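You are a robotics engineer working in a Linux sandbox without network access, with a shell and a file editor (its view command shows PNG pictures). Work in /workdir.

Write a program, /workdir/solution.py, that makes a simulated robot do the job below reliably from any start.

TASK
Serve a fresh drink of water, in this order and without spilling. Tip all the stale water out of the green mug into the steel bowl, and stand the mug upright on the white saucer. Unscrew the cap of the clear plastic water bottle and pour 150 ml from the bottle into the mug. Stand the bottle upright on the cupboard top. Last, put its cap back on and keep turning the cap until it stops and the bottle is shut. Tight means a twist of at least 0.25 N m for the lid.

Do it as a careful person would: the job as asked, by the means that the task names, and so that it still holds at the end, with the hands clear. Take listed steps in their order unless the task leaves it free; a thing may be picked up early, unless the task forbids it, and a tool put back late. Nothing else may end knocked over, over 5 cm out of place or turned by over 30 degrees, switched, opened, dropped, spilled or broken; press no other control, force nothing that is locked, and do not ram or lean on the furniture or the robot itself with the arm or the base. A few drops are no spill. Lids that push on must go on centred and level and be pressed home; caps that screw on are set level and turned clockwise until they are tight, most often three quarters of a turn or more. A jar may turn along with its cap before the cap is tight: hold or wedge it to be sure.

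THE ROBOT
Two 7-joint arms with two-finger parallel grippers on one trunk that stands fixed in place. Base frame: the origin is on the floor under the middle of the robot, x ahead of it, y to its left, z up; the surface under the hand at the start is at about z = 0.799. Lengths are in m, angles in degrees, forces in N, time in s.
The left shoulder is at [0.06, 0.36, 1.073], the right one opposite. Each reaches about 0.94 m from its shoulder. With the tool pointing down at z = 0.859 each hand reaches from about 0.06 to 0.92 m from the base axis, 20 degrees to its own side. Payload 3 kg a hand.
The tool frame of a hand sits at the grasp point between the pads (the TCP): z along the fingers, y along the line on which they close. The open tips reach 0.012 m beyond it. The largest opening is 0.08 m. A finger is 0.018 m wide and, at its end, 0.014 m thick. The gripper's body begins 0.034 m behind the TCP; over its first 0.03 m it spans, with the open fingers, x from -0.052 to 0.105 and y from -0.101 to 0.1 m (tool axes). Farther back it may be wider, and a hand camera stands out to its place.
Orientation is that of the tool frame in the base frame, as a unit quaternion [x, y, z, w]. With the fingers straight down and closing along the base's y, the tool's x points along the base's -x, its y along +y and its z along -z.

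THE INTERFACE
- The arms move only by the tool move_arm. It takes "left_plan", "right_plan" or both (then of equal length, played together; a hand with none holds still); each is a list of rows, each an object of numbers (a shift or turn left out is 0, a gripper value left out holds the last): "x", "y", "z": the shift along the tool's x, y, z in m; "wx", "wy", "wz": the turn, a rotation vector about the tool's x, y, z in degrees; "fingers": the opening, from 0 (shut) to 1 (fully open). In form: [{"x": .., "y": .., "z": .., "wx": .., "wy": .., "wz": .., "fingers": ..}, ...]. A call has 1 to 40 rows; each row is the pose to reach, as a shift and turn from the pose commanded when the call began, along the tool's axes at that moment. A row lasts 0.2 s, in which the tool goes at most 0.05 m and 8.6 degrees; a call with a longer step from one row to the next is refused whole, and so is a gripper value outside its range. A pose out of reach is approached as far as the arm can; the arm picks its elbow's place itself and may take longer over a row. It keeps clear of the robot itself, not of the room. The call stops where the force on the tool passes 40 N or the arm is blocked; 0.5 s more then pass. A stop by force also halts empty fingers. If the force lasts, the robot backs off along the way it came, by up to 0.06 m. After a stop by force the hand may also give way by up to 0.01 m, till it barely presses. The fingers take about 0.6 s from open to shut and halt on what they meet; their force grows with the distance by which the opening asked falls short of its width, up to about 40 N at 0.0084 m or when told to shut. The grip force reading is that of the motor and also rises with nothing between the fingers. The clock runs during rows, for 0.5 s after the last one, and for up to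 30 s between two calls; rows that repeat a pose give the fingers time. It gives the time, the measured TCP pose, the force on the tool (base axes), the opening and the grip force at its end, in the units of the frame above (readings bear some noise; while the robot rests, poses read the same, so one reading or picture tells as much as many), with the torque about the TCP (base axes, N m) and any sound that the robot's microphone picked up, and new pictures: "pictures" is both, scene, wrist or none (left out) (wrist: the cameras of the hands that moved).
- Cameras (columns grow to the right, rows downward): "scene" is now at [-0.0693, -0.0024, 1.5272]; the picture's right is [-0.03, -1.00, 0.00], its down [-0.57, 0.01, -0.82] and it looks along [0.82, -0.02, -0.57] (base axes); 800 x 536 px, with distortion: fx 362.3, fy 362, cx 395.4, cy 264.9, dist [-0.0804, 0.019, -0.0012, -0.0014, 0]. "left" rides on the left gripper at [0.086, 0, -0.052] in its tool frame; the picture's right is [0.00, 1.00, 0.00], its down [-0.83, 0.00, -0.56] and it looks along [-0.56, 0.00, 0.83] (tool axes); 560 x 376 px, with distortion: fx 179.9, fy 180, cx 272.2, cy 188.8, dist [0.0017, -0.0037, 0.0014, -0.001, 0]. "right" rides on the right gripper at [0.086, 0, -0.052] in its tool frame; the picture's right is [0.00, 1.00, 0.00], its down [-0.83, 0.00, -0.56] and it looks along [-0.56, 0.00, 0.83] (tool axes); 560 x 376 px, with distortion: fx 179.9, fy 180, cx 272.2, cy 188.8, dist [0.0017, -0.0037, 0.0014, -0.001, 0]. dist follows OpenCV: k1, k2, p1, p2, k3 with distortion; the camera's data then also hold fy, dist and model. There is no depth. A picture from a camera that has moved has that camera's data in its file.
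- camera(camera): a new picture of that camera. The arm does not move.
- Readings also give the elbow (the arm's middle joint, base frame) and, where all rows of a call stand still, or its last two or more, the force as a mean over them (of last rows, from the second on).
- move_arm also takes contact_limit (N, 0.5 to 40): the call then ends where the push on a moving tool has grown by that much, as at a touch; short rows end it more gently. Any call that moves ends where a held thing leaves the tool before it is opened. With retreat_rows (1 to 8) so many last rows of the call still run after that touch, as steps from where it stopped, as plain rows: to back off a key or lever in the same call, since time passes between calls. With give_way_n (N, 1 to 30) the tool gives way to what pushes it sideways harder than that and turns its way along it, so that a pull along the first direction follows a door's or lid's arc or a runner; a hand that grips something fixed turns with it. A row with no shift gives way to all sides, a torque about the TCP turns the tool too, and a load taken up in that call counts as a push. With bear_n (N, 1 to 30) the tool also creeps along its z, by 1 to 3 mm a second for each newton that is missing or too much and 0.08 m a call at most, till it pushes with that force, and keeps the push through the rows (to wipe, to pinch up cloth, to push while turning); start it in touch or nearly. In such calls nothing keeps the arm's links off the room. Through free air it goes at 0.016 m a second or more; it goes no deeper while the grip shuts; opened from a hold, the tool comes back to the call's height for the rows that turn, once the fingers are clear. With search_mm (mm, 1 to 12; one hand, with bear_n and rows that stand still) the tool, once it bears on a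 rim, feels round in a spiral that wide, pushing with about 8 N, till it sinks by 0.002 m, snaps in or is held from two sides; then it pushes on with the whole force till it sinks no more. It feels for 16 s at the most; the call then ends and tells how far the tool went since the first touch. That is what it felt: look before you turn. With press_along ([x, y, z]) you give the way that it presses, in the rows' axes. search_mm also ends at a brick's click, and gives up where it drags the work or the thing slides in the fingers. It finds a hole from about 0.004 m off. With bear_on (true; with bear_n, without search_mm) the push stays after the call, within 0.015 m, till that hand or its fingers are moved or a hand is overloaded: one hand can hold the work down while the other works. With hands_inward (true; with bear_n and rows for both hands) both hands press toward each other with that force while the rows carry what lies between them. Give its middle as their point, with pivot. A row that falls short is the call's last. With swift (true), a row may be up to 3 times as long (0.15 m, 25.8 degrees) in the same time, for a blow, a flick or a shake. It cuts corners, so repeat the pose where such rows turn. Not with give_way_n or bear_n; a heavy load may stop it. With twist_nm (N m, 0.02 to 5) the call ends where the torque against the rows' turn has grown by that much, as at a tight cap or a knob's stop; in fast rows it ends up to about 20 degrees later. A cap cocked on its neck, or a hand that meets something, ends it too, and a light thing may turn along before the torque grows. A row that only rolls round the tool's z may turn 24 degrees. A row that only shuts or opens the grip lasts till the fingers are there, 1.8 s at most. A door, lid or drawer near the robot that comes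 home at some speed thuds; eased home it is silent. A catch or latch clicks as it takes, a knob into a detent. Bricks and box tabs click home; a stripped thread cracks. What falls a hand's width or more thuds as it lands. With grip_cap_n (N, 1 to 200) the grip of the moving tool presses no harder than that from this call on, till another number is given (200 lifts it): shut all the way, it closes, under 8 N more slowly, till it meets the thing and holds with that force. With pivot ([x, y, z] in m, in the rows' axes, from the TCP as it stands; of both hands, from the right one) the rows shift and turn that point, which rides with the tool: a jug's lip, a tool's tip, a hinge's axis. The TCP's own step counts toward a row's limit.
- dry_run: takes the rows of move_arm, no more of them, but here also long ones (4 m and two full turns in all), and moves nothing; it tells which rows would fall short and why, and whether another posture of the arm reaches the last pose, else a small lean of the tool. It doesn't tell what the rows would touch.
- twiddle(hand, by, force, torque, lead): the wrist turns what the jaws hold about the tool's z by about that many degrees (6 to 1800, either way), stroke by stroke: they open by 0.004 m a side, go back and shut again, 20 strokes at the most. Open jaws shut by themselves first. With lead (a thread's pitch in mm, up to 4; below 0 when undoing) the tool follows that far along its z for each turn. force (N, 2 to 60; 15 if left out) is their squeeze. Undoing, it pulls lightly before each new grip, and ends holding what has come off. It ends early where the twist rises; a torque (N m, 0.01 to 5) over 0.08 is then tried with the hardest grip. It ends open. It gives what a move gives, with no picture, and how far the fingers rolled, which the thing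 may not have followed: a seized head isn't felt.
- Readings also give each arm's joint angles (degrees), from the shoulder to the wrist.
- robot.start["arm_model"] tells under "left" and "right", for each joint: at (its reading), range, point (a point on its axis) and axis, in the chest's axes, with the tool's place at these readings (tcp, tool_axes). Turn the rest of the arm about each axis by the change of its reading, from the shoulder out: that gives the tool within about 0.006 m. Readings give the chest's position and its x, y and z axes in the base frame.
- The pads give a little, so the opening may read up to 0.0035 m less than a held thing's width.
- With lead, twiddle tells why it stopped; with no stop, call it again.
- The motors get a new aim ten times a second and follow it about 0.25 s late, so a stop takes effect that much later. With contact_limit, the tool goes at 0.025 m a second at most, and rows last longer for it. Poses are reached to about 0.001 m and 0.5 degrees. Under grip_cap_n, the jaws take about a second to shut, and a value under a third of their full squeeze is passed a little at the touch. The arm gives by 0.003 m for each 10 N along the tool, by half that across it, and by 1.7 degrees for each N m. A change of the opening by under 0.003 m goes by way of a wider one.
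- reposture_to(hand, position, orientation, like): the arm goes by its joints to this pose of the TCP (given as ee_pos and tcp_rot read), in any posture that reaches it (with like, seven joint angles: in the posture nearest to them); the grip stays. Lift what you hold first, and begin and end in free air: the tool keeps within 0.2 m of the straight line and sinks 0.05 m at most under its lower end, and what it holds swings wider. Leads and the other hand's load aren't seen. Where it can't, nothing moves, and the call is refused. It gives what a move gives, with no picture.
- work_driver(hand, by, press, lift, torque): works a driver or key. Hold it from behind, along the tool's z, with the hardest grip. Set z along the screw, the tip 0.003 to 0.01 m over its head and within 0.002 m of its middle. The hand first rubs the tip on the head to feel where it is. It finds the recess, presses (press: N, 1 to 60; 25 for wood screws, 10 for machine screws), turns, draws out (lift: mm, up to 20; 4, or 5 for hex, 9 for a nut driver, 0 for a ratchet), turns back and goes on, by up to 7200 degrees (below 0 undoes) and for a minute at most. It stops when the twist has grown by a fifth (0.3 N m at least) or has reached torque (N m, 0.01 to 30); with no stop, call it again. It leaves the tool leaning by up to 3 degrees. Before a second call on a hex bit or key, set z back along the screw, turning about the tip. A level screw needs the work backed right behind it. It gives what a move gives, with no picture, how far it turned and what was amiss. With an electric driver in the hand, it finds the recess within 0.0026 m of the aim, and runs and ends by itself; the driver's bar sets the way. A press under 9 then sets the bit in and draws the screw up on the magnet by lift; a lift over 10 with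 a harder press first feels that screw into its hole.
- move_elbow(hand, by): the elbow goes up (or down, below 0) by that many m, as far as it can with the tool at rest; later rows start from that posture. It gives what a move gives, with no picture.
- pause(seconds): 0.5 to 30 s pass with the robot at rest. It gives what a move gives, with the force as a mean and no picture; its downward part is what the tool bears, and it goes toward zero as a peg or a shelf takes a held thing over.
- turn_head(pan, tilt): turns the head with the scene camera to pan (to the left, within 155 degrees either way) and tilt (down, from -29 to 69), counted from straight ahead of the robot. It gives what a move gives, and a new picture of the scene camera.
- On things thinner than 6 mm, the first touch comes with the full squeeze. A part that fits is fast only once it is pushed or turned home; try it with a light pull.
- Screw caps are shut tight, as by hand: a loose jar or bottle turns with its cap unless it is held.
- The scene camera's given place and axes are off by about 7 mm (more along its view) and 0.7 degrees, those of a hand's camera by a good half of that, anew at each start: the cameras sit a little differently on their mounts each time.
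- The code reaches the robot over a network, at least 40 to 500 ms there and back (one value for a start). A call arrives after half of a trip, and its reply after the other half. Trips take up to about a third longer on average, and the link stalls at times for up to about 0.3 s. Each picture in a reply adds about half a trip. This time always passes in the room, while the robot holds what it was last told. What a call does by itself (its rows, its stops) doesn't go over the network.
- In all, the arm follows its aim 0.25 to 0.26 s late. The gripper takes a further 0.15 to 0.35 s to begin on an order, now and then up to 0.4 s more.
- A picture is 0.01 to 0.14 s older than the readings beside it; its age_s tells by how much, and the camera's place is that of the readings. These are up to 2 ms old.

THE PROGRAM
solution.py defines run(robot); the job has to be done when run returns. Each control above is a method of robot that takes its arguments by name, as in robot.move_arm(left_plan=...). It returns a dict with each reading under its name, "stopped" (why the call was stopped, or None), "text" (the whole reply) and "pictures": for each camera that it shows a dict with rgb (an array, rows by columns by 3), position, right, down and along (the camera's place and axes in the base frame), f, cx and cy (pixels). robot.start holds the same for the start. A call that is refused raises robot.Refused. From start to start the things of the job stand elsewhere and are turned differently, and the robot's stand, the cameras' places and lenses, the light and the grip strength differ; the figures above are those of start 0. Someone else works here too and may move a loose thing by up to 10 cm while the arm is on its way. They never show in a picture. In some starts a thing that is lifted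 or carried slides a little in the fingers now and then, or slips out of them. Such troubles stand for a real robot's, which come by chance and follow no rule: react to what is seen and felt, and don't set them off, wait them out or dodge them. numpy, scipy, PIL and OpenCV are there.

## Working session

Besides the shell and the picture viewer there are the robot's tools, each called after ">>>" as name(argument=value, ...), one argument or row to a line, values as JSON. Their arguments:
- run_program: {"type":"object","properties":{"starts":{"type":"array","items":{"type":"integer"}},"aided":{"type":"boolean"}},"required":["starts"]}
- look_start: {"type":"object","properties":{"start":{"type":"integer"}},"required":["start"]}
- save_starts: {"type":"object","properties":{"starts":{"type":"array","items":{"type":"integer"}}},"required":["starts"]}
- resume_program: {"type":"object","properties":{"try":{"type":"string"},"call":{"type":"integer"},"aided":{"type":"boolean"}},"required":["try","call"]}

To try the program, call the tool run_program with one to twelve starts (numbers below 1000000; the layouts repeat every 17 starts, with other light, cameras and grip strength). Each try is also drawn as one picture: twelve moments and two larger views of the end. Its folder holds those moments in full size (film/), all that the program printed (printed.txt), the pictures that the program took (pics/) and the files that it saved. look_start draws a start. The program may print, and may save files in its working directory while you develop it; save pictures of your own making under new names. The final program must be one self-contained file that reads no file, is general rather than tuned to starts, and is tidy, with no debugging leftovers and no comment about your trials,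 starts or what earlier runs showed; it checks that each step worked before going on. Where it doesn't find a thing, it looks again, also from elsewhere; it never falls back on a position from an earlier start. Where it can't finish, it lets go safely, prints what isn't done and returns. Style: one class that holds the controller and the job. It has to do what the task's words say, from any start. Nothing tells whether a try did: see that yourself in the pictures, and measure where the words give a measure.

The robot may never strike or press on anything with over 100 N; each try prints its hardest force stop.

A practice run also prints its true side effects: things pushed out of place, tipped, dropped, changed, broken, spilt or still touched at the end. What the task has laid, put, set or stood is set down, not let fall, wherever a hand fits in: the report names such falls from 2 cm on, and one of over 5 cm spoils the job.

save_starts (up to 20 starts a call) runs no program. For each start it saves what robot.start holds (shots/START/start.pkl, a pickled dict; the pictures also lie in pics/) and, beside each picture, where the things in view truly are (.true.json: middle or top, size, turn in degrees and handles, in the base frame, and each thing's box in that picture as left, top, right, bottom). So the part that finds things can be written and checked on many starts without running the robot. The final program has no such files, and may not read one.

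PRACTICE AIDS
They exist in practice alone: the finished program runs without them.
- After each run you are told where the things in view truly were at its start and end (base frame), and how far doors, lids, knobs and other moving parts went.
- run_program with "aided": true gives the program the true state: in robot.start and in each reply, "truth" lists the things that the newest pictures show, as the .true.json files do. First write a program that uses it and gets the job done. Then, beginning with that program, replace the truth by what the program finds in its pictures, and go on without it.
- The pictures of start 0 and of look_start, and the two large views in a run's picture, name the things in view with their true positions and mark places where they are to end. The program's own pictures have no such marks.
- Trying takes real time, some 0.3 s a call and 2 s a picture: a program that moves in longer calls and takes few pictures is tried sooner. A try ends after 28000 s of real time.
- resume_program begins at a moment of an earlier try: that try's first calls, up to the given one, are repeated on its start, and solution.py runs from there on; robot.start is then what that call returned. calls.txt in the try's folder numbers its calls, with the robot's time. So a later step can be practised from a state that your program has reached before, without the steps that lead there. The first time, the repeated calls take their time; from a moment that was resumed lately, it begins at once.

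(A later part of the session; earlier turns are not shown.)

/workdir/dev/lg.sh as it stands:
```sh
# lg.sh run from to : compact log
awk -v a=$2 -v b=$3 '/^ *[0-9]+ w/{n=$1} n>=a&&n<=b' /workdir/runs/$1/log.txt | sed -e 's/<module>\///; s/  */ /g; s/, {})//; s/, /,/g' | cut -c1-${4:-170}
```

View /workdir/runs/009_start34/film.png

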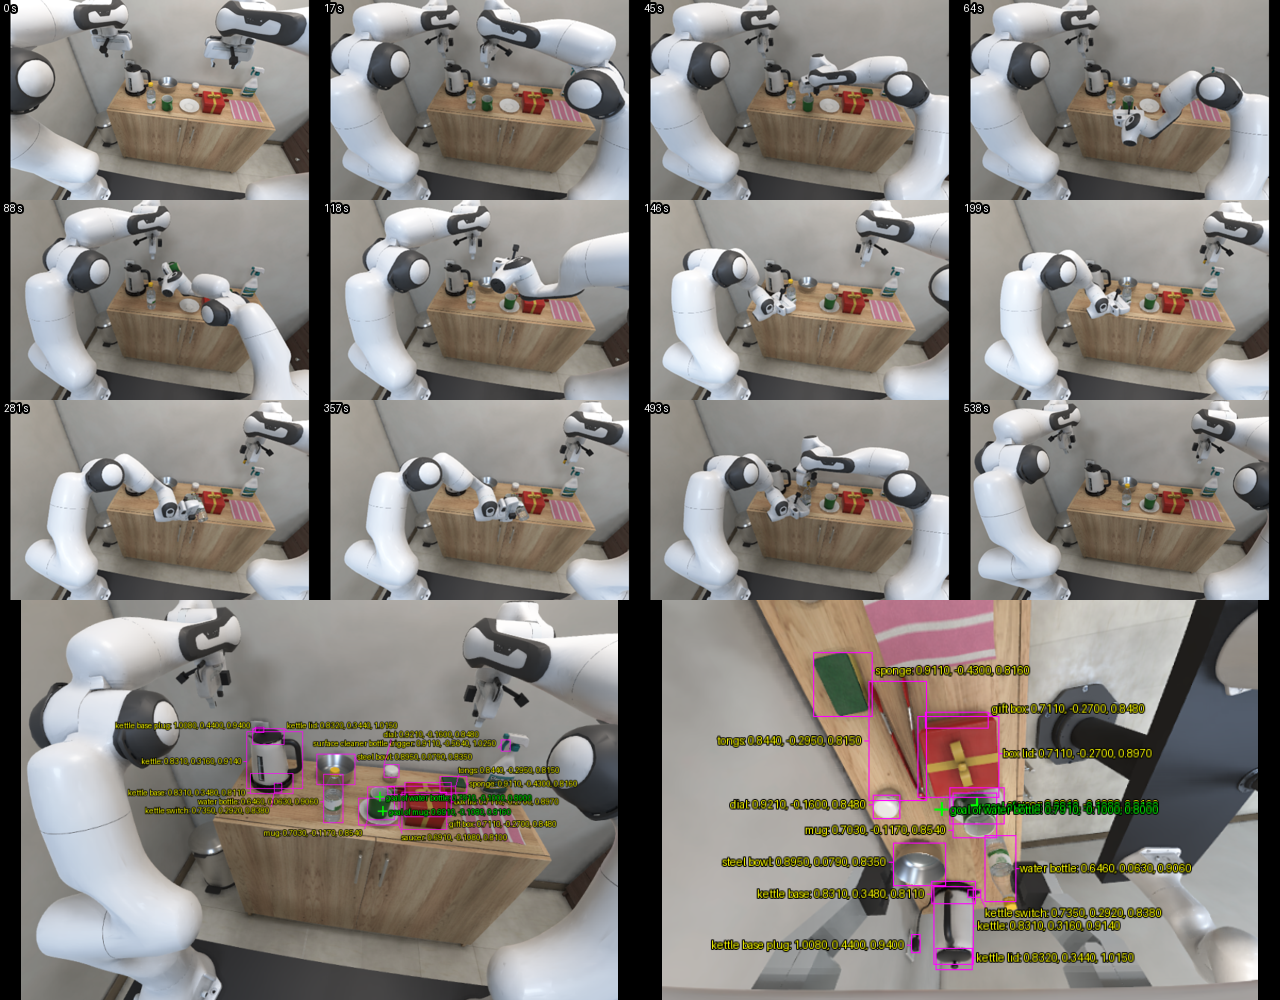

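```bash
cd /workdir/dev; bash lg.sh 009_start34 1 200 200 | grep -v "^ \(steel\|saucer\)" | cut -c1-190
```

```text
 1 w 3 t 2.7 reposture survey/watch/reposture l p[0.6798,0.3294,1.2002] q[0,11,3,85,-1,84,-77] F[-0.6,-0.3,0.1] w0.0799
 mug ([0.637,0.049,0.847],-147.0,0
 water bottle ([0.645,0.173,0.906],3.0,0
 lid ([0.645,0.173,1.01],3.0,0
 2 w 7 t 5.5 reposture survey/watch/reposture r p[0.6805,-0.2098,1.1997] q[9,15,6,80,-2,85,-66] F[-0.1,0.9,-0.6] w0.0802
 3 w 12 t 5.5 camera clear_hands/survey 
 4 w 14 t 5.5 camera clear_hands/survey 
 5 w 18 t 5.5 camera clear_hands/survey 
 6 w 43 t 16.6 reposture restage_mug/take/reposture r p[0.6005,0.0525,1.2001] q[18,27,29,65,-13,91,-31] F[-0.1,-0.1,0.7] w0.0802
 7 w 46 t 16.6 camera take/aim/look 
 8 w 53 t 20.9 move_arm restage_mug/take/travel r p[0.6141,0.0652,0.981] q[17,34,26,87,-16,63,-29] F[-0.1,0.2,0.2] w0.0364
 9 w 55 t 20.9 camera take/aim/look 
 10 w 60 t 23.9 move_arm restage_mug/take/travel r p[0.6175,0.0689,0.9305] q[18,38,24,88,-18,58,-28] F[0.0,0.0,0.4] w0.0364
 11 w 63 t 23.9 camera take/aim/look 
 12 w 65 t 24.9 move_arm take_mug/restage_mug/take r p[0.6178,0.0691,0.9171] q[18,39,24,88,-18,57,-27] F[0.7,0.6,0.8] w0.0364
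 13 w 69 t 27.5 move_arm take_mug/restage_mug/take r p[0.6176,0.0684,0.8709] q[19,43,23,89,-19,52,-27] F[0.3,-0.4,0.1] w0.0364
 14 w 71 t 28.7 move_arm take/close/grip r p[0.6178,0.068,0.8717] q[19,42,22,90,-20,51,-26] F[-0.8,-1.4,1.7] w0.0062
 mug ([0.638,0.049,0.848],-146.0,1
 15 w 73 t 28.7 camera restage_mug/lift/seat 
 16 w 76 t 30.2 move_arm take_mug/restage_mug/lift r p[0.6186,0.0681,0.8947] q[19,41,23,88,-18,55,-27] F[-0.4,-0.6,-3.4] w0.0062
 mug ([0.638,0.049,0.871],-146.0,2
 17 w 79 t 30.2 camera lift/reseat/seat 
 18 w 82 t 32.0 pause restage_mug/lift/weigh 1 L[-0.11,-0.08,-0.14] R[0.09,0.05,-3.81]
 mug ([0.638,0.049,0.87],-146.0,2
 19 w 99 t 38.2 move_arm take_mug/restage_mug/carry r p[0.6602,0.0193,0.8962] q[-1,49,44,85,-37,61,-150] F[-1.3,-0.4,-2.7] w0.0062
 mug ([0.664,0.047,0.872],-19.0,1
 20 w 106 t 40.9 move_arm take_mug/restage_mug/set_down r p[0.6598,0.0192,0.8727] q[0,51,43,85,-38,59,-150] F[0.0,0.3,-2.2] w0.0062 STOP stopped in row 11 (right hand): the force on the tool
 mug ([0.663,0.046,0.849],-19.0,1
 21 w 108 t 41.7 move_arm take_mug/restage_mug/set_down r p[0.6598,0.0189,0.8727] q[0,51,43,86,-38,58,-150] F[-0.6,0.4,-1.2] w0.0062
 22 w 111 t 42.9 move_arm restage_mug/let_go/grip r p[0.6598,0.0188,0.8715] q[0,51,43,86,-38,58,-150] F[-1.1,-0.1,-0.9] w0.0359
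 mug ([0.664,0.046,0.847],-19.0,0
 23 w 113 t 44.5 move_arm take_mug/restage_mug/let_go r p[0.6598,0.0175,0.9317] q[-2,46,45,85,-35,63,-152] F[1.2,0.7,-0.1] w0.0359
 24 w 115 t 44.5 camera take_mug/restage_mug/look 
 25 w 128 t 51.3 move_arm take/rise/travel r p[0.6349,0.0037,1.2006] q[-1,33,51,64,-25,93,-158] F[0.4,0.5,0.1] w0.0359
 26 w 133 t 54.6 reposture take_mug/take/reposture r p[0.5794,0.0429,1.2] q[-7,-1,51,121,-120,43,-48] F[0.1,-0.1,-0.6] w0.0359
 27 w 134 t 54.6 camera take/aim/look 
 28 w 139 t 58.1 move_arm take_mug/take/travel r p[0.579,0.0432,0.9803] q[0,29,48,128,-142,74,-36] F[0.5,0.5,0.1] w0.0800
 29 w 141 t 58.1 camera take/aim/look 
 30 w 149 t 63.6 move_arm take_mug/take/travel r p[0.5802,0.0439,0.8745] q[7,44,40,124,-151,83,-32] F[-0.6,1.1,0.8] w0.0800
 31 w 151 t 63.6 camera take/aim/look 
 32 w 153 t 64.6 move_arm serve_mug/take_mug/take r p[0.5951,0.0446,0.8718] q[7,45,39,122,-151,82,-33] F[0.2,0.2,0.0] w0.0800
 33 w 157 t 67.2 move_arm serve_mug/take_mug/take r p[0.6411,0.0511,0.8686] q[8,49,37,113,-154,77,-35] F[0.6,-0.8,-0.5] w0.0800
 34 w 159 t 67.2 camera take/aim/look 
 35 w 161 t 68.6 move_arm take/close/grip r p[0.6411,0.0509,0.8686] q[8,49,37,113,-154,77,-35] F[-1.0,0.0,-0.3] w0.0768
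 36 w 163 t 68.6 camera take_mug/lift/seat 
 37 w 166 t 70.1 move_arm serve_mug/take_mug/lift r p[0.6406,0.05,0.8956] q[6,45,40,115,-152,76,-36] F[-0.2,-0.2,-3.9] w0.0768
 mug ([0.664,0.045,0.875],-19.0,0
 38 w 168 t 70.1 camera lift/reseat/seat 
 39 w 171 t 71.9 pause take_mug/lift/weigh 1 L[0.12,-0.17,-0.03] R[-0.12,-0.19,-4.06]
 40 w 175 t 73.3 reposture take_mug/watch/reposture l p[0.692,0.1628,1.1994] q[15,20,4,72,-1,88,-62] F[0.6,0.0,0.2] w0.0799
 mug ([0.664,0.044,0.874],-19.0,0
 41 w 176 t 73.3 camera serve_mug/empty_mug/look 
 mug ([0.664,0.045,0.875],-19.0,0
 42 w 188 t 78.3 move_arm empty_mug/carry_to/carry r p[0.8795,0.0242,0.9634] q[10,66,31,59,-150,43,-52] F[0.5,-0.4,-3.4] w0.0768
 mug ([0.902,0.018,0.943],-22.0,0
 43 w 191 t 78.3 camera carry_to/undisturbed/look 
 44 w 193 t 78.3 camera undisturbed/reseat/seat 
 45 w 205 t 81.7 move_arm serve_mug/empty_mug r p[0.8797,0.0209,0.9894] q[18,60,18,60,-139,43,-109] F[-0.1,-0.1,-4.4] w0.0768
 mug ([0.903,0.0,0.986],-11.0,60
 46 w 281 t 88.3 move_arm serve_mug/empty_mug r p[0.8779,0.0589,0.9904] q[26,65,8,50,-133,41,-168] F[0.0,0.7,-2.7] w0.0767
 mug ([0.901,0.046,1.008],17.0,120
 47 w 291 t 91.8 pause serve_mug/empty_mug/weigh 3 L[-0.15,0.05,0.03] R[-0.07,-0.09,-2.94]
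 48 w 298 t 95.4 pause serve_mug/empty_mug/weigh 3 L[0.03,0.1,0.15] R[0.03,-0.21,-2.96]
 49 w 313 t 100.8 move_arm serve_mug/empty_mug r p[0.8806,0.0238,0.9652] q[10,65,31,58,-149,42,-53] F[0.0,0.7,-2.3] w0.0767
 mug ([0.903,0.017,0.944],-23.0,1
 50 w 323 t 104.5 move_arm serve_mug/carry_to/carry r p[0.6849,-0.1049,0.9087] q[4,38,31,118,-133,82,-33] F[-0.5,0.1,-2.9] w0.0767
 mug ([0.704,-0.119,0.888],-44.0,0
 51 w 325 t 104.5 camera carry_to/undisturbed/look 
 52 w 327 t 104.5 camera undisturbed/reseat/seat 
 53 w 330 t 105.7 move_arm _run_code/serve_mug r p[0.6852,-0.1038,0.9012] q[5,39,31,118,-134,82,-32] F[-0.8,-0.1,-2.3] w0.0767
 mug ([0.704,-0.118,0.88],-44.0,0
 54 w 337 t 108.6 move_arm serve_mug/set_down r p[0.6845,-0.1024,0.875] q[6,43,30,116,-135,84,-32] F[1.7,0.8,-1.3] w0.0767 STOP stopped in row 12 (right hand): the force on the tool changed 
 mug ([0.703,-0.117,0.854],-44.0,0
 55 w 341 t 109.4 move_arm serve_mug/set_down r p[0.6845,-0.1025,0.875] q[6,43,30,116,-135,84,-32] F[-0.8,1.0,2.4] w0.0767
 56 w 348 t 111.5 move_arm serve_mug/let_go/grip r p[0.6844,-0.1025,0.8749] q[6,43,30,116,-135,84,-32] F[0.3,0.6,0.2] w0.0798
 57 w 352 t 113.1 move_arm serve_mug/let_go r p[0.6282,-0.0843,0.8786] q[8,40,33,123,-130,89,-29] F[1.2,0.2,-1.4] w0.0798
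 58 w 354 t 113.1 camera serve_mug/look 
 59 w 356 t 113.1 camera serve_mug/look 
 60 w 369 t 118.1 move_arm serve_mug/rise/travel r p[0.6282,-0.085,1.1981] q[-1,-2,38,123,-106,59,-54] F[0.1,0.0,0.1] w0.0798
 61 w 379 t 121.2 reposture hold_bottle/watch/reposture r p[0.6683,-0.2358,1.2006] q[-20,13,36,85,-8,84,-64] F[0.4,-0.3,0.0] w0.0798
 62 w 392 t 125.7 reposture hold_bottle/take/reposture l p[0.5985,0.2124,1.1998] q[1,-19,8,140,132,45,41] F[0.9,0.5,-0.5] w0.0799
 63 w 396 t 125.7 camera take/aim/look 
 64 w 401 t 127.7 move_arm hold_bottle/take/travel l p[0.5991,0.2126,1.0997] q[0,-9,7,145,139,55,28] F[-0.4,0.1,0.1] w0.0799
 65 w 403 t 127.7 camera take/aim/look 
 66 w 423 t 137.9 move_arm hold_bottle/take/travel l p[0.5989,0.2102,0.87] q[-2,27,5,141,142,79,5] F[-1.0,0.4,-0.6] w0.0799
 67 w 426 t 137.9 camera take/aim/look 
 68 w 428 t 139.0 move_arm unscrew/hold_bottle/take l p[0.6094,0.2011,0.8703] q[-1,28,6,139,143,78,6] F[-0.2,-0.8,-0.3] w0.0799
 69 w 432 t 141.3 move_arm unscrew/hold_bottle/take l p[0.6434,0.1724,0.8704] q[1,31,7,132,146,74,6] F[0.6,0.2,0.3] w0.0799
 70 w 436 t 143.1 move_arm take/close/grip l p[0.6435,0.1726,0.8701] q[1,31,8,132,146,74,6] F[-0.1,0.1,0.0] w0.0584
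 water bottle ([0.644,0.172,0.907],4.0,0
 lid ([0.644,0.172,1.01],4.0,0
 71 w 438 t 143.1 camera hold_bottle/lift/seat 
 72 w 444 t 144.6 move_arm unscrew/hold_bottle/lift l p[0.6428,0.1722,0.8947] q[1,27,8,134,146,72,8] F[0.3,-0.8,-4.8] w0.0584
 water bottle ([0.644,0.172,0.931],4.0,0
 lid ([0.644,0.172,1.035],4.0,0
 73 w 446 t 144.6 camera lift/reseat/seat 
 74 w 452 t 146.4 pause hold_bottle/lift/weigh 1 L[0.09,0.46,-4.13] R[0.15,0.18,0.02]
 75 w 460 t 148.6 move_arm stand_bottle/put_down/carry l p[0.6455,0.0644,0.8961] q[6,32,12,125,144,67,8] F[-0.6,-0.1,-4.1] w0.0584
 water bottle ([0.646,0.063,0.933],-6.0,0
 lid ([0.646,0.063,1.036],-6.0,0
 76 w 469 t 151.4 move_arm stand_bottle/put_down/set_down l p[0.6452,0.0642,0.8701] q[6,36,12,123,144,68,7] F[-0.3,1.1,-3.5] w0.0584 STOP stopped in row 11 (left hand): the force on the tool
 water bottle ([0.646,0.063,0.907],-6.0,0
 lid ([0.646,0.063,1.01],-6.0,0
 77 w 471 t 152.2 move_arm stand_bottle/put_down/set_down l p[0.6453,0.0641,0.8701] q[6,36,12,123,144,68,6] F[0.6,0.4,-1.3] w0.0584
 water bottle ([0.646,0.063,0.906],-6.0,0
 78 w 474 t 153.4 move_arm hold_bottle/stand_bottle/grip l p[0.6453,0.0642,0.8689] q[6,36,12,123,144,69,6] F[0.5,0.6,0.2] w0.0800
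 79 w 476 t 154.2 move_arm unscrew/hold_bottle/stand_bottle l p[0.6453,0.064,0.8699] q[6,36,12,123,144,68,6] F[-0.3,0.4,0.2] w0.0800
 80 w 482 t 155.9 move_arm stand_bottle/close/grip l p[0.6455,0.0643,0.8697] q[6,36,12,123,144,68,7] F[-1.0,0.7,1.0] w0.0581
 water bottle ([0.646,0.063,0.906],-5.0,0
 lid ([0.646,0.063,1.01],-5.0,0
 81 w 489 t 158.3 reposture grip_cap/come_down/reposture r p[0.6109,0.0387,1.2002] q[12,28,36,65,-16,91,-1] F[0.0,0.6,0.7] w0.0798
 82 w 498 t 160.8 move_arm grip_cap/come_down/travel r p[0.6453,0.0628,1.0509] q[12,38,34,73,-21,75,1] F[-0.4,-0.4,0.4] w0.0600
 83 w 499 t 160.8 camera unscrew/grip_cap/bottle_top 
 water bottle ([0.646,0.063,0.907],-5.0,0
 84 w 503 t 161.8 move_arm unscrew/grip_cap r p[0.6468,0.0644,1.042] q[12,38,34,74,-21,74,1] F[0.7,-0.8,-0.1] w0.0600
 85 w 508 t 163.6 move_arm unscrew/grip_cap r p[0.6463,0.0641,1.0157] q[12,40,34,76,-22,71,2] F[0.1,-0.8,0.1] w0.0600
 86 w 514 t 165.3 move_arm unscrew/grip_cap/grip r p[0.6464,0.064,1.0153] q[12,40,34,76,-21,71,2] F[0.0,0.4,-0.2] w0.0302
 lid ([0.646,0.064,1.01],-5.0,0
 87 w 594 t 188.1 twiddle _run_code/unscrew r p[0.6459,0.0631,1.0236] q[0,47,55,75,-38,76,-191] F[-0.6,0.4,-0.3] w0.0308 STOP it has come off its thread and is still held | fingers rolled: -
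 lid ([0.646,0.063,1.018],15.0,1
 88 w 605 t 190.7 move_arm unscrew/lift_cap r p[0.6465,0.0623,1.0545] q[0,46,55,72,-37,80,-192] F[0.6,0.0,-0.5] w0.0308
 lid ([0.646,0.062,1.049],15.0,1
 89 w 607 t 190.7 camera unscrew/bottle_top 
 90 w 617 t 193.5 move_arm watch/rise/travel r p[0.612,0.0386,1.1988] q[0,36,59,64,-31,95,-195] F[0.3,0.2,-0.4] w0.0308
 lid ([0.612,0.038,1.193],15.0,1
 91 w 632 t 197.2 reposture fill_mug/watch/reposture r p[0.6908,-0.3748,1.2002] q[-45,20,54,82,-16,86,-72] F[-0.9,0.7,-0.6] w0.0308
 lid ([0.691,-0.375,1.195],-150.0,1
 92 w 634 t 197.2 camera fill_mug/look 
 lid ([0.691,-0.374,1.195],-150.0,1
 93 w 637 t 197.2 camera fill_mug/lift/seat 
 lid ([0.691,-0.374,1.194],-150.0,1
 94 w 642 t 199.0 move_arm fill_mug/lift l p[0.6458,0.0643,0.8958] q[6,32,13,125,144,66,8] F[0.0,0.5,-4.1] w0.0581
 water bottle ([0.647,0.063,0.932],-5.0,0
 95 w 645 t 199.0 camera lift/reseat/seat 
 96 w 650 t 200.8 pause fill_mug/lift/weigh 1 L[0.3,-0.03,-4.13] R[-0.09,0.04,0.06]
 97 w 734 t 231.3 pause fill_mug/weigh 30 L[0.01,0.01,-4.16] R[0.0,-0.02,-0.05]
 98 w 796 t 261.9 pause fill_mug/weigh 30 L[-0.01,0.0,-4.1] R[-0.01,-0.01,-0.08]
 99 w 805 t 265.8 move_arm fill_mug/carry_to/carry l p[0.5325,-0.1559,0.9174] q[19,36,22,116,140,58,8] F[-0.2,-0.8,-4.7] w0.0581
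 water bottle ([0.533,-0.157,0.954],-27.0,0
 lid ([0.691,-0.375,1.194],-150.0,1
100 w 807 t 265.8 camera carry_to/undisturbed/look 
 lid ([0.691,-0.374,1.194],-150.0,1
101 w 808 t 265.8 camera undisturbed/reseat/seat 
102 w 820 t 272.0 move_arm _run_code/fill_mug l p[0.5511,-0.1503,0.9148] q[9,40,32,113,136,54,70] F[0.5,0.9,-4.4] w0.0581
 water bottle ([0.583,-0.141,0.93],-48.0,65
103 w 821 t 272.0 camera fill_mug/undisturbed/look 
 lid ([0.691,-0.374,1.195],-150.0,1
104 w 823 t 272.0 camera undisturbed/reseat/seat 
 water bottle ([0.583,-0.141,0.931],-48.0,65
 lid ([0.691,-0.374,1.194],-150.0,1
105 w 839 t 275.3 move_arm fill_mug/pour l p[0.5445,-0.1535,0.9189] q[7,40,34,113,136,52,80] F[-0.1,0.1,-4.1] w0.0581
 water bottle ([0.579,-0.143,0.928],-57.0,75
106 w 853 t 280.9 pause fill_mug/pour/weigh 5 L[0.02,-0.07,-4.04] R[-0.02,-0.08,0.05]
 water bottle ([0.578,-0.143,0.929],-57.0,75
107 w 865 t 285.5 pause fill_mug/pour/weigh 4 L[0.04,0.04,-4.1] R[-0.12,-0.06,-0.06]
108 w 875 t 286.7 move_arm fill_mug/pour l p[0.5437,-0.1523,0.9208] q[7,40,35,114,136,53,82] F[-0.3,0.8,-4.9] w0.0581
 water bottle ([0.578,-0.142,0.929],-59.0,78
 lid ([0.691,-0.374,1.195],-150.0,1
109 w 978 t 292.2 pause fill_mug/pour/weigh 5 L[0.0,0.06,-4.19] R[0.08,0.08,-0.03]
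 lid ([0.691,-0.374,1.194],-150.0,1
110 w1003 t 296.8 pause fill_mug/pour/weigh 4 L[0.09,0.02,-4.03] R[0.07,0.06,0.02]
111 w1027 t 298.0 move_arm fill_mug/pour l p[0.5411,-0.154,0.9228] q[6,40,36,114,136,52,84] F[0.6,0.6,-4.3] w0.0581
 water bottle ([0.576,-0.144,0.929],-61.0,80
112 w1107 t 303.6 pause fill_mug/pour/weigh 5 L[0.1,-0.03,-3.89] R[0.0,-0.08,-0.1]
113 w1151 t 308.1 pause fill_mug/pour/weigh 4 L[0.12,0.05,-3.67] R[-0.11,-0.12,-0.09]
114 w1164 t 309.3 move_arm fill_mug/pour l p[0.5426,-0.154,0.9254] q[6,40,36,114,136,52,87] F[0.7,-0.8,-2.4] w0.0581
 water bottle ([0.577,-0.143,0.93],-64.0,82
115 w1225 t 314.9 pause fill_mug/pour/weigh 5 L[0.07,0.04,-3.37] R[-0.03,-0.04,-0.03]
116 w1278 t 319.5 pause fill_mug/pour/weigh 4 L[-0.02,0.13,-3.15] R[-0.04,0.0,0.13]
117 w1291 t 320.5 move_arm fill_mug/pour l p[0.5432,-0.1538,0.929] q[5,40,37,114,136,51,89] F[0.3,0.5,-3.3] w0.0581
 water bottle ([0.578,-0.143,0.933],-66.0,84
118 w1370 t 326.0 pause fill_mug/pour/weigh 5 L[0.01,0.04,-3.06] R[-0.02,0.0,-0.08]
 water bottle ([0.578,-0.143,0.932],-66.0,84
119 w1638 t 356.6 pause fill_mug/pour/weigh 30 L[-0.01,0.03,-2.77] R[0.04,0.0,-0.05]
120 w1646 t 357.4 move_arm fill_mug/pour l p[0.5418,-0.1529,0.9295] q[5,39,37,114,137,51,89] F[0.3,1.4,-2.9] w0.0581
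 water bottle ([0.577,-0.142,0.933],-66.0,85
121 w1690 t 363.0 pause fill_mug/pour/weigh 5 L[-0.12,0.02,-2.68] R[0.08,-0.08,-0.01]
122 w1763 t 393.6 pause fill_mug/pour/weigh 30 L[0.02,0.01,-2.76] R[0.0,0.05,-0.04]
123 w1770 t 394.4 move_arm fill_mug/pour l p[0.542,-0.154,0.9298] q[5,39,37,114,136,51,89] F[0.0,-0.8,-3.0] w0.0581
 water bottle ([0.577,-0.144,0.933],-66.0,85
 lid ([0.691,-0.374,1.195],-150.0,1
124 w1831 t 399.9 pause fill_mug/pour/weigh 5 L[0.0,0.06,-2.66] R[-0.01,-0.02,-0.11]
 water bottle ([0.577,-0.143,0.933],-66.0,85
 lid ([0.691,-0.374,1.194],-150.0,1
125 w1934 t 430.5 pause fill_mug/pour/weigh 30 L[0.01,-0.02,-2.76] R[0.05,0.06,-0.1]
 lid ([0.691,-0.374,1.195],-150.0,1
126 w1938 t 431.3 move_arm fill_mug/pour l p[0.542,-0.1539,0.9298] q[5,39,37,114,136,51,89] F[0.2,0.6,-2.8] w0.0581
 lid ([0.691,-0.374,1.194],-150.0,1
127 w1952 t 436.9 pause fill_mug/pour/weigh 5 L[-0.02,-0.07,-2.67] R[-0.01,-0.06,-0.06]
 lid ([0.691,-0.374,1.195],-150.0,1
128 w2033 t 467.6 pause fill_mug/pour/weigh 30 L[0.01,0.03,-2.72] R[0.0,-0.03,-0.05]
129 w2088 t 474.4 move_arm _run_code/fill_mug l p[0.5337,-0.1553,0.9178] q[20,36,22,116,140,59,9] F[-0.1,-0.3,-2.4] w0.0581
 water bottle ([0.534,-0.156,0.954],-26.0,0
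130 w2102 t 478.3 move_arm stand_bottle/put_down/carry l p[0.6454,0.065,0.8922] q[5,32,14,125,144,66,8] F[0.0,-0.3,-2.8] w0.0581
 water bottle ([0.646,0.064,0.929],-5.0,0
131 w2110 t 480.9 move_arm stand_bottle/put_down/set_down l p[0.6448,0.0635,0.8703] q[5,36,13,123,144,68,6] F[0.2,-1.1,-2.4] w0.0581 STOP stopped in row 10 (left hand): the force on the tool
 water bottle ([0.646,0.063,0.907],-5.0,0
 lid ([0.691,-0.374,1.194],-150.0,1
132 w2112 t 481.6 move_arm stand_bottle/put_down/set_down l p[0.6447,0.0644,0.8699] q[5,36,13,124,144,68,6] F[-0.1,-0.1,-1.8] w0.0581
 water bottle ([0.646,0.064,0.907],-5.0,0
 lid ([0.691,-0.374,1.195],-150.0,1
133 w2115 t 482.8 move_arm fill_mug/stand_bottle/grip l p[0.6448,0.0645,0.869] q[5,36,13,123,144,68,6] F[0.2,-0.2,1.1] w0.0798
 water bottle ([0.646,0.063,0.906],-5.0,0
134 w2116 t 483.6 move_arm fill_mug/stand_bottle l p[0.6447,0.0642,0.8699] q[5,36,13,124,144,68,6] F[-0.3,0.8,0.0] w0.0798
135 w2120 t 485.2 move_arm stand_bottle/close/grip l p[0.6447,0.0641,0.87] q[5,36,13,124,144,68,6] F[-0.1,-0.1,-0.2] w0.0580
 water bottle ([0.646,0.063,0.906],-4.0,0
136 w2134 t 489.0 reposture replace_cap/come_down/reposture r p[0.6114,0.0384,1.2002] q[0,36,59,64,-30,95,-195] F[0.2,0.0,0.1] w0.0302
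 lid ([0.611,0.038,1.195],14.0,1
137 w2140 t 491.4 move_arm replace_cap/come_down/travel r p[0.6448,0.0624,1.0531] q[2,45,53,72,-35,80,-192] F[0.2,-0.1,-0.3] w0.0302
 water bottle ([0.646,0.063,0.907],-4.0,0
 lid ([0.645,0.062,1.047],14.0,1
138 w2142 t 491.4 camera replace_cap/bottle_top 
 water bottle ([0.646,0.063,0.906],-4.0,0
139 w2145 t 492.7 move_arm replace_cap/seat_cap r p[0.6458,0.0628,1.033] q[1,46,53,74,-36,78,-192] F[0.6,0.3,0.0] w0.0302
 lid ([0.646,0.063,1.027],15.0,1
140 w2155 t 495.4 move_arm replace_cap/seat_cap r p[0.6453,0.0638,1.0187] q[1,46,52,75,-36,75,-192] F[0.3,-0.6,0.9] w0.0302 STOP stopped in row 9 (right hand): the force on the tool changed 
 water bottle ([0.645,0.063,0.907],-4.0,0
 lid ([0.645,0.063,1.013],14.0,0
141 w2163 t 497.8 move_arm replace_cap/start_thread r p[0.6456,0.0633,1.0177] q[10,40,38,76,-25,72,-107] F[0.1,-2.0,4.2] w0.0302
 lid ([0.645,0.064,1.012],-75.0,0
142 w2171 t 500.3 move_arm replace_cap/start_thread r p[0.6451,0.0636,1.0167] q[19,36,23,77,-14,70,-22] F[0.7,-0.7,5.9] w0.0302
 lid ([0.645,0.064,1.011],-166.0,0
143 w2178 t 502.7 move_arm replace_cap/start_thread r p[0.6448,0.064,1.016] q[29,35,9,77,-6,68,55] F[1.2,0.3,-0.1] w0.0302 STOP stopped in row 9 (right hand): the torque grew by the amount a
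 water bottle ([0.645,0.064,0.907],-4.0,0
 lid ([0.645,0.064,1.01],113.0,0
144 w2182 t 504.1 move_arm replace_cap/lift_cap r p[0.6453,0.0638,1.0176] q[29,35,9,77,-6,68,55] F[0.0,0.0,-2.4] w0.0302 STOP stopped in row 4 (right hand): the force on the tool changed by 
 water bottle ([0.646,0.063,0.908],-4.0,0
 lid ([0.646,0.064,1.012],114.0,0
145 w2184 t 504.9 move_arm replace_cap/lift_cap r p[0.6452,0.0645,1.0166] q[29,35,9,77,-6,68,55] F[-0.7,-1.6,2.0] w0.0302
 water bottle ([0.646,0.064,0.907],-4.0,0
 lid ([0.645,0.065,1.011],113.0,0
146 w2213 t 517.1 twiddle replace_cap/turn_tight r p[0.6445,0.0645,1.0174] q[31,34,7,77,-5,68,67] F[-0.7,-0.5,0.0] w0.0476 STOP the twist at the wrist rose to the torque asked for | fingers 
 water bottle ([0.646,0.063,0.908],-4.0,0
 lid ([0.646,0.064,1.012],104.0,0
147 w2214 t 518.1 move_arm free_hand/let_go/grip r p[0.6446,0.0645,1.0173] q[31,34,7,77,-5,68,67] F[-1.0,0.1,0.0] w0.0598
148 w2218 t 519.7 move_arm clear_hands/free_hand/let_go r p[0.6436,0.065,1.0785] q[31,33,7,70,-4,77,67] F[0.1,0.7,-0.1] w0.0598
149 w2223 t 522.1 move_arm free_hand/rise/travel r p[0.6102,0.0404,1.1991] q[31,25,8,65,-3,90,66] F[-0.4,-0.4,0.2] w0.0598
150 w2226 t 523.3 move_arm free_hand/let_go/grip l p[0.6448,0.0643,0.8722] q[5,36,13,124,144,68,6] F[0.0,-0.4,-0.2] w0.0800
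 water bottle ([0.646,0.063,0.906],-4.0,0
 lid ([0.646,0.063,1.01],104.0,0
151 w2229 t 524.9 move_arm clear_hands/free_hand/let_go l p[0.606,0.109,0.8724] q[2,31,12,134,141,74,6] F[0.6,0.3,0.3] w0.0800
152 w2236 t 529.2 move_arm free_hand/rise/travel l p[0.6061,0.1092,1.2014] q[3,-12,16,133,132,45,42] F[1.0,-0.7,-0.2] w0.0800
153 w2242 t 533.4 reposture survey/watch/reposture l p[0.7203,0.4602,1.1999] q[-14,22,8,70,-3,88,-87] F[0.2,0.0,-0.5] w0.0800
154 w2249 t 537.6 reposture survey/watch/reposture r p[0.7203,-0.34,1.1998] q[-6,20,10,72,-3,88,-76] F[0.5,-0.2,0.1] w0.0598
155 w2250 t 537.6 camera clear_hands/survey 
156 w2252 t 537.6 camera clear_hands/survey 
157 w2254 t 537.6 camera clear_hands/survey 
```

```bash
cd /workdir/dev; cat > pours.py <<'E'
import sys,re,glob
for d in sorted(glob.glob('/workdir/runs/%s_*'%sys.argv[1])):
    out=[];tilt=None
    for l in open(d+'/log.txt'):
        m=re.search(r'water bottle \(\[.*?\], [-\d.]+, (\d+)',l)
        if m: tilt=m.group(1)
        m=re.search(r'pause +(\S+) +(\d+) L\[.*?, .*?, (.*?)\] R\[.*?, .*?, (.*?)\]',l)
        if m and int(m.group(2))>5: out.append('%s°/%s:%s'%(tilt,m.group(2),m.group(3)[1:]))
        if m and 'empty' in m.group(1): out.append('mug'+m.group(4))
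        if m and 'lift' in m.group(1): out.append('[%s]'%min(float(m.group(3)),float(m.group(4))))
    print(d[-7:],' '.join(out))
E
python3 pours.py 009; bash lg.sh 009_start38 1 200 200 | grep -v "^ " | grep -n -B6 -A6 "clear_hands" | cut -c1-160 | sed -n 12,50p
```

```text
start34 [-3.81] [-4.06] mug-2.94 mug-2.96 [-4.13] [-4.13] 0°/30:4.16 0°/30:4.1 84°/30:2.77 85°/30:2.76 85°/30:2.76 85°/30:2.72
start35 [-3.69] [-3.65] mug-3.0 mug-3.07 [-4.31] [-4.27] 0°/30:4.05 0°/30:4.13 85°/12:2.78 86°/30:2.63
start36 [-3.56] [-3.66] mug-2.91 mug-2.8 [-4.15] [-4.02] 0°/30:4.12 0°/30:4.11 84°/30:2.87 85°/30:2.77 86°/30:2.54
start37 [-3.69] mug-2.97 mug-3.03 [-4.37] [-4.11] 0°/30:4.18 0°/30:4.11 84°/30:2.87 85°/30:2.71
start38 [-3.33] [-3.79] mug-2.95 mug-2.88 [-4.17] [-4.09] 0°/30:4.12 0°/30:4.18 83°/12:3.1 84°/30:2.84 85°/30:2.79 85°/30:2.59
start39 [-3.72] [-3.7] mug-2.94 mug-3.1 [-4.18] [-4.14] 1°/30:4.17 1°/30:4.12 83°/12:3.2 84°/30:2.87 85°/30:2.66
51:150 w2193 t 499.0 move_arm clear_hands/free_hand/let_go l p[0.6092,0.1096,0.87] q[1,32,12,133,140,73,5] F[0.4,0.5,-0.4] w0.0799
52-151 w2207 t 503.3 move_arm free_hand/rise/travel l p[0.6091,0.1093,1.1998] q[2,-11,16,132,132,45,42] F[0.2,-0.8,0.0] w0.0799
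53-152 w2214 t 508.0 reposture survey/watch/reposture l p[0.7195,0.195,1.1998] q[-15,31,44,65,-21,92,-56] F[-0.8,-0.2,0.5] w0.0799
54-153 w2219 t 512.0 reposture survey/watch/reposture r p[0.7271,-0.2301,1.1997] q[6,25,7,66,-3,90,-67] F[-0.7,0.5,-0.4] w0.0601
55:154 w2221 t 512.0 camera clear_hands/survey 
56:155 w2222 t 512.0 camera clear_hands/survey 
57:156 w2224 t 512.0 camera clear_hands/survey 
```

```bash
cd /workdir/dev; bash lg.sh 009_start39 6 75 200 | grep -v "^ \(steel\|saucer\|lid\)" | cut -c1-150
```

```text
 6 w 45 t 18.3 reposture restage_mug/take/reposture r p[0.6718,-0.0623,1.2005] q[10,26,24,65,-10,90,-164] F[-0.2,-0.5,0.4] w0.0799
 7 w 48 t 18.3 camera take/aim/look 
 8 w 51 t 18.3 camera take/aim/look 
 9 w 53 t 18.3 camera take/aim/look 
 10 w 60 t 23.2 move_arm restage_mug/take/travel r p[0.7165,-0.0404,0.9857] q[10,40,22,76,-14,68,-162] F[-0.2,-0.1,0.5] w0.0359
 11 w 62 t 23.2 camera take/aim/look 
 12 w 69 t 26.8 move_arm restage_mug/take/travel r p[0.7295,-0.0356,0.9305] q[12,46,20,74,-16,63,-161] F[0.6,0.5,-0.2] w0.0359
 13 w 71 t 26.8 camera take/aim/look 
 14 w 73 t 28.0 move_arm take_mug/restage_mug/take r p[0.7286,-0.0366,0.9164] q[12,46,20,75,-17,62,-161] F[-0.5,0.0,-0.3] w0.0359
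 15 w 77 t 30.7 move_arm take_mug/restage_mug/take r p[0.7289,-0.0357,0.8711] q[12,50,20,75,-18,58,-160] F[-1.0,-0.5,0.0] w0.0359
 16 w 79 t 31.9 move_arm take/close/grip r p[0.7291,-0.0354,0.8722] q[12,50,20,75,-17,58,-161] F[-0.4,1.2,0.9] w0.0058
 mug ([0.702,-0.001,0.848],-179.0,1
 17 w 82 t 31.9 camera restage_mug/lift/seat 
 18 w 86 t 33.7 move_arm take_mug/restage_mug/lift r p[0.7281,-0.0348,0.8938] q[12,48,20,75,-18,60,-160] F[-0.7,-0.5,-3.7] w0.0058
 mug ([0.701,0.0,0.869],-179.0,2
 19 w 87 t 33.7 camera lift/reseat/seat 
 20 w 92 t 35.8 pause restage_mug/lift/weigh 1 L[-0.12,-0.04,-0.29] R[-0.14,0.13,-3.72]
 21 w 111 t 43.0 move_arm take_mug/restage_mug/carry r p[0.6368,0.0124,0.8962] q[36,35,-3,95,2,50,-24] F[0.4,-0.1,-3.7] w0.0058
 mug ([0.68,0.004,0.872],41.0,1
 22 w 119 t 45.9 move_arm take_mug/restage_mug/set_down r p[0.6368,0.0127,0.8728] q[35,37,-3,95,2,48,-24] F[-1.0,0.2,-3.0] w0.0058 STOP stopped in row
 mug ([0.68,0.004,0.848],41.0,1
 23 w 121 t 46.8 move_arm take_mug/restage_mug/set_down r p[0.6377,0.0123,0.8726] q[35,37,-3,95,2,48,-24] F[0.0,1.1,-2.5] w0.0058
 mug ([0.681,0.004,0.848],42.0,1
 24 w 123 t 48.0 move_arm restage_mug/let_go/grip r p[0.6378,0.0122,0.8715] q[35,38,-3,94,2,48,-23] F[-0.4,0.5,-0.2] w0.0358
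 mug ([0.68,0.004,0.847],41.0,0
 25 w 126 t 49.8 move_arm take_mug/restage_mug/let_go r p[0.6368,0.0131,0.9321] q[35,32,-3,93,2,54,-23] F[-0.4,0.9,-0.1] w0.0358
 26 w 128 t 49.8 camera take_mug/restage_mug/look 
 27 w 138 t 55.7 move_arm take/rise/travel r p[0.6308,0.0093,1.1989] q[34,25,-1,66,1,90,-22] F[-0.3,-1.0,-0.7] w0.0358
 28 w 144 t 59.8 reposture take_mug/take/reposture r p[0.6017,-0.0198,1.1997] q[28,-5,6,124,-135,35,-37] F[1.8,0.3,-0.2] w0.0358
 29 w 145 t 59.8 camera take/aim/look 
 30 w 150 t 63.4 move_arm take_mug/take/travel r p[0.6011,-0.0203,0.9797] q[25,16,13,132,-148,60,-20] F[0.4,-0.6,0.5] w0.0800
 31 w 152 t 63.4 camera take/aim/look 
 32 w 161 t 69.0 move_arm take_mug/take/travel r p[0.6011,-0.0192,0.8739] q[27,32,12,128,-151,72,-15] F[-0.4,0.3,0.2] w0.0800
 33 w 163 t 69.0 camera take/aim/look 
 34 w 165 t 70.3 move_arm serve_mug/take_mug/take r p[0.6155,-0.0179,0.8728] q[27,33,12,126,-153,70,-15] F[0.5,-0.1,0.3] w0.0800
 35 w 169 t 73.0 move_arm serve_mug/take_mug/take r p[0.66,-0.0093,0.8696] q[26,38,10,117,-155,66,-16] F[-0.2,0.2,0.4] w0.0800
 36 w 170 t 73.0 camera take/aim/look 
 37 w 174 t 74.9 move_arm take/close/grip r p[0.6604,-0.0091,0.8697] q[26,38,10,117,-155,67,-16] F[0.7,-0.3,-1.1] w0.0777
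 mug ([0.68,0.004,0.848],41.0,0
 38 w 176 t 74.9 camera take_mug/lift/seat 
 39 w 185 t 77.8 move_arm serve_mug/take_mug/lift r p[0.6615,-0.0093,0.8959] q[26,34,10,118,-154,63,-17] F[-1.4,-0.4,2.8] w0.0781
 mug ([0.68,0.002,0.848],37.0,2
 40 w 187 t 77.8 camera lift/reseat/seat 
 41 w 190 t 79.4 move_arm free_hand/let_go/grip r p[0.6608,-0.0094,0.8947] q[26,34,10,118,-154,64,-17] F[-1.2,-0.3,0.8] w0.0801
 42 w 193 t 81.1 move_arm clear_hands/free_hand/let_go r p[0.6029,-0.0209,0.8991] q[27,28,12,130,-151,69,-15] F[0.1,0.4,-1.1] w0.0801
 mug ([0.678,0.001,0.847],37.0,0
 43 w 201 t 85.4 move_arm free_hand/rise/travel r p[0.6027,-0.0197,1.1996] q[24,-5,11,124,-135,34,-38] F[0.1,-0.4,0.1] w0.0801
 44 w 204 t 86.8 reposture survey/watch/reposture l p[0.7202,0.4598,1.2] q[-12,22,4,70,-1,89,-88] F[0.4,-0.5,-0.1] w0.0800
 45 w 213 t 90.8 reposture survey/watch/reposture r p[0.7197,-0.3401,1.1996] q[-8,20,12,73,-4,87,-76] F[-0.1,-0.7,-0.4] w0.0801
 46 w 214 t 90.8 camera clear_hands/survey 
 47 w 217 t 90.8 camera clear_hands/survey 
 48 w 220 t 90.8 camera clear_hands/survey 
 49 w 245 t 102.0 reposture take_mug/take/reposture r p[0.6002,-0.0214,1.2001] q[27,-5,7,124,-134,34,-38] F[-0.4,0.9,0.4] w0.0801
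 50 w 248 t 102.0 camera take/aim/look 
 51 w 255 t 105.7 move_arm take_mug/take/travel r p[0.6006,-0.0221,0.98] q[29,16,9,132,-148,60,-19] F[0.5,-0.1,-0.2] w0.0801
 52 w 257 t 105.7 camera take/aim/look 
 53 w 268 t 111.4 move_arm take_mug/take/travel r p[0.5977,-0.0207,0.8733] q[30,31,9,129,-151,71,-14] F[0.3,0.6,-0.6] w0.0801
 54 w 271 t 111.4 camera take/aim/look 
 55 w 273 t 112.6 move_arm serve_mug/take_mug/take r p[0.6135,-0.0205,0.8722] q[30,33,8,126,-153,70,-14] F[-0.4,0.1,0.2] w0.0801
 56 w 278 t 115.3 move_arm serve_mug/take_mug/take r p[0.6575,-0.0121,0.8702] q[29,37,7,118,-154,66,-15] F[0.0,0.2,1.4] w0.0801
 57 w 280 t 115.3 camera take/aim/look 
 58 w 284 t 117.3 move_arm take/close/grip r p[0.6571,-0.0116,0.8701] q[29,37,7,118,-154,66,-15] F[-0.2,0.1,-0.5] w0.0771
 mug ([0.678,0.001,0.848],37.0,0
 59 w 286 t 117.3 camera take_mug/lift/seat 
 60 w 290 t 119.1 move_arm serve_mug/take_mug/lift r p[0.6568,-0.0114,0.8955] q[29,33,7,119,-153,63,-16] F[0.2,0.0,-4.1] w0.0771
 mug ([0.678,0.001,0.873],37.0,0
 61 w 292 t 119.1 camera lift/reseat/seat 
 62 w 295 t 121.0 pause take_mug/lift/weigh 1 L[0.06,0.15,-0.05] R[0.16,-0.05,-3.7]
 63 w 300 t 123.2 reposture take_mug/watch/reposture l p[0.6892,0.2447,1.1997] q[2,15,10,80,-3,86,-68] F[0.2,-0.4,-0.8] w0.0800
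 mug ([0.678,0.001,0.872],37.0,0
 64 w 302 t 123.2 camera serve_mug/empty_mug/look 
 65 w 312 t 127.6 move_arm empty_mug/carry_to/carry r p[0.89,-0.0208,0.9629] q[22,60,4,61,-136,37,-40] F[0.1,0.0,-3.8] w0.0771
 mug ([0.913,-0.013,0.94],26.0,0
 66 w 315 t 127.6 camera carry_to/undisturbed/look 
 67 w 317 t 127.6 camera undisturbed/reseat/seat 
 68 w 329 t 131.6 move_arm serve_mug/empty_mug r p[0.8906,-0.0192,0.9869] q[30,58,-8,60,-127,36,-99] F[-0.3,-0.9,-4.0] w0.0771
 mug ([0.914,-0.035,0.969],14.0,60
 69 w 416 t 138.3 move_arm serve_mug/empty_mug r p[0.8904,0.0188,0.9962] q[35,64,-14,52,-119,35,-162] F[0.1,0.2,-2.7] w0.0770
 mug ([0.914,-0.005,1.001],-14.0,120
 70 w 426 t 142.0 pause serve_mug/empty_mug/weigh 3 L[0.1,0.18,0.16] R[0.17,0.04,-2.94]
 71 w 435 t 145.6 pause serve_mug/empty_mug/weigh 3 L[0.15,-0.01,-0.02] R[-0.03,-0.05,-3.1]
 72 w 451 t 151.2 move_arm serve_mug/empty_mug r p[0.8914,-0.0184,0.9646] q[23,60,3,60,-136,36,-40] F[0.4,0.5,-2.0] w0.0770
 mug ([0.915,-0.01,0.942],26.0,0
 73 w 464 t 155.2 move_arm serve_mug/carry_to/carry r p[0.6822,-0.1548,0.9127] q[29,31,2,121,-123,71,-24] F[-0.1,0.8,-3.1] w0.0771
 mug ([0.705,-0.156,0.887],4.0,4
 74 w 466 t 155.2 camera carry_to/undisturbed/look 
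 75 w 469 t 155.2 camera undisturbed/reseat/seat 
```

```bash
cd /workdir/runs/009_start34; sed -n '117,120p' calls.txt | cut -c1-400; ls | grep -v pkl; cat printed.txt | head
```

```text
117 320.5 s move_arm
118 326.0 s pause
119 356.6 s pause
120 357.4 s move_arm
calls.txt
film
film.png
log.txt
pics
printed.txt
solution.py
```

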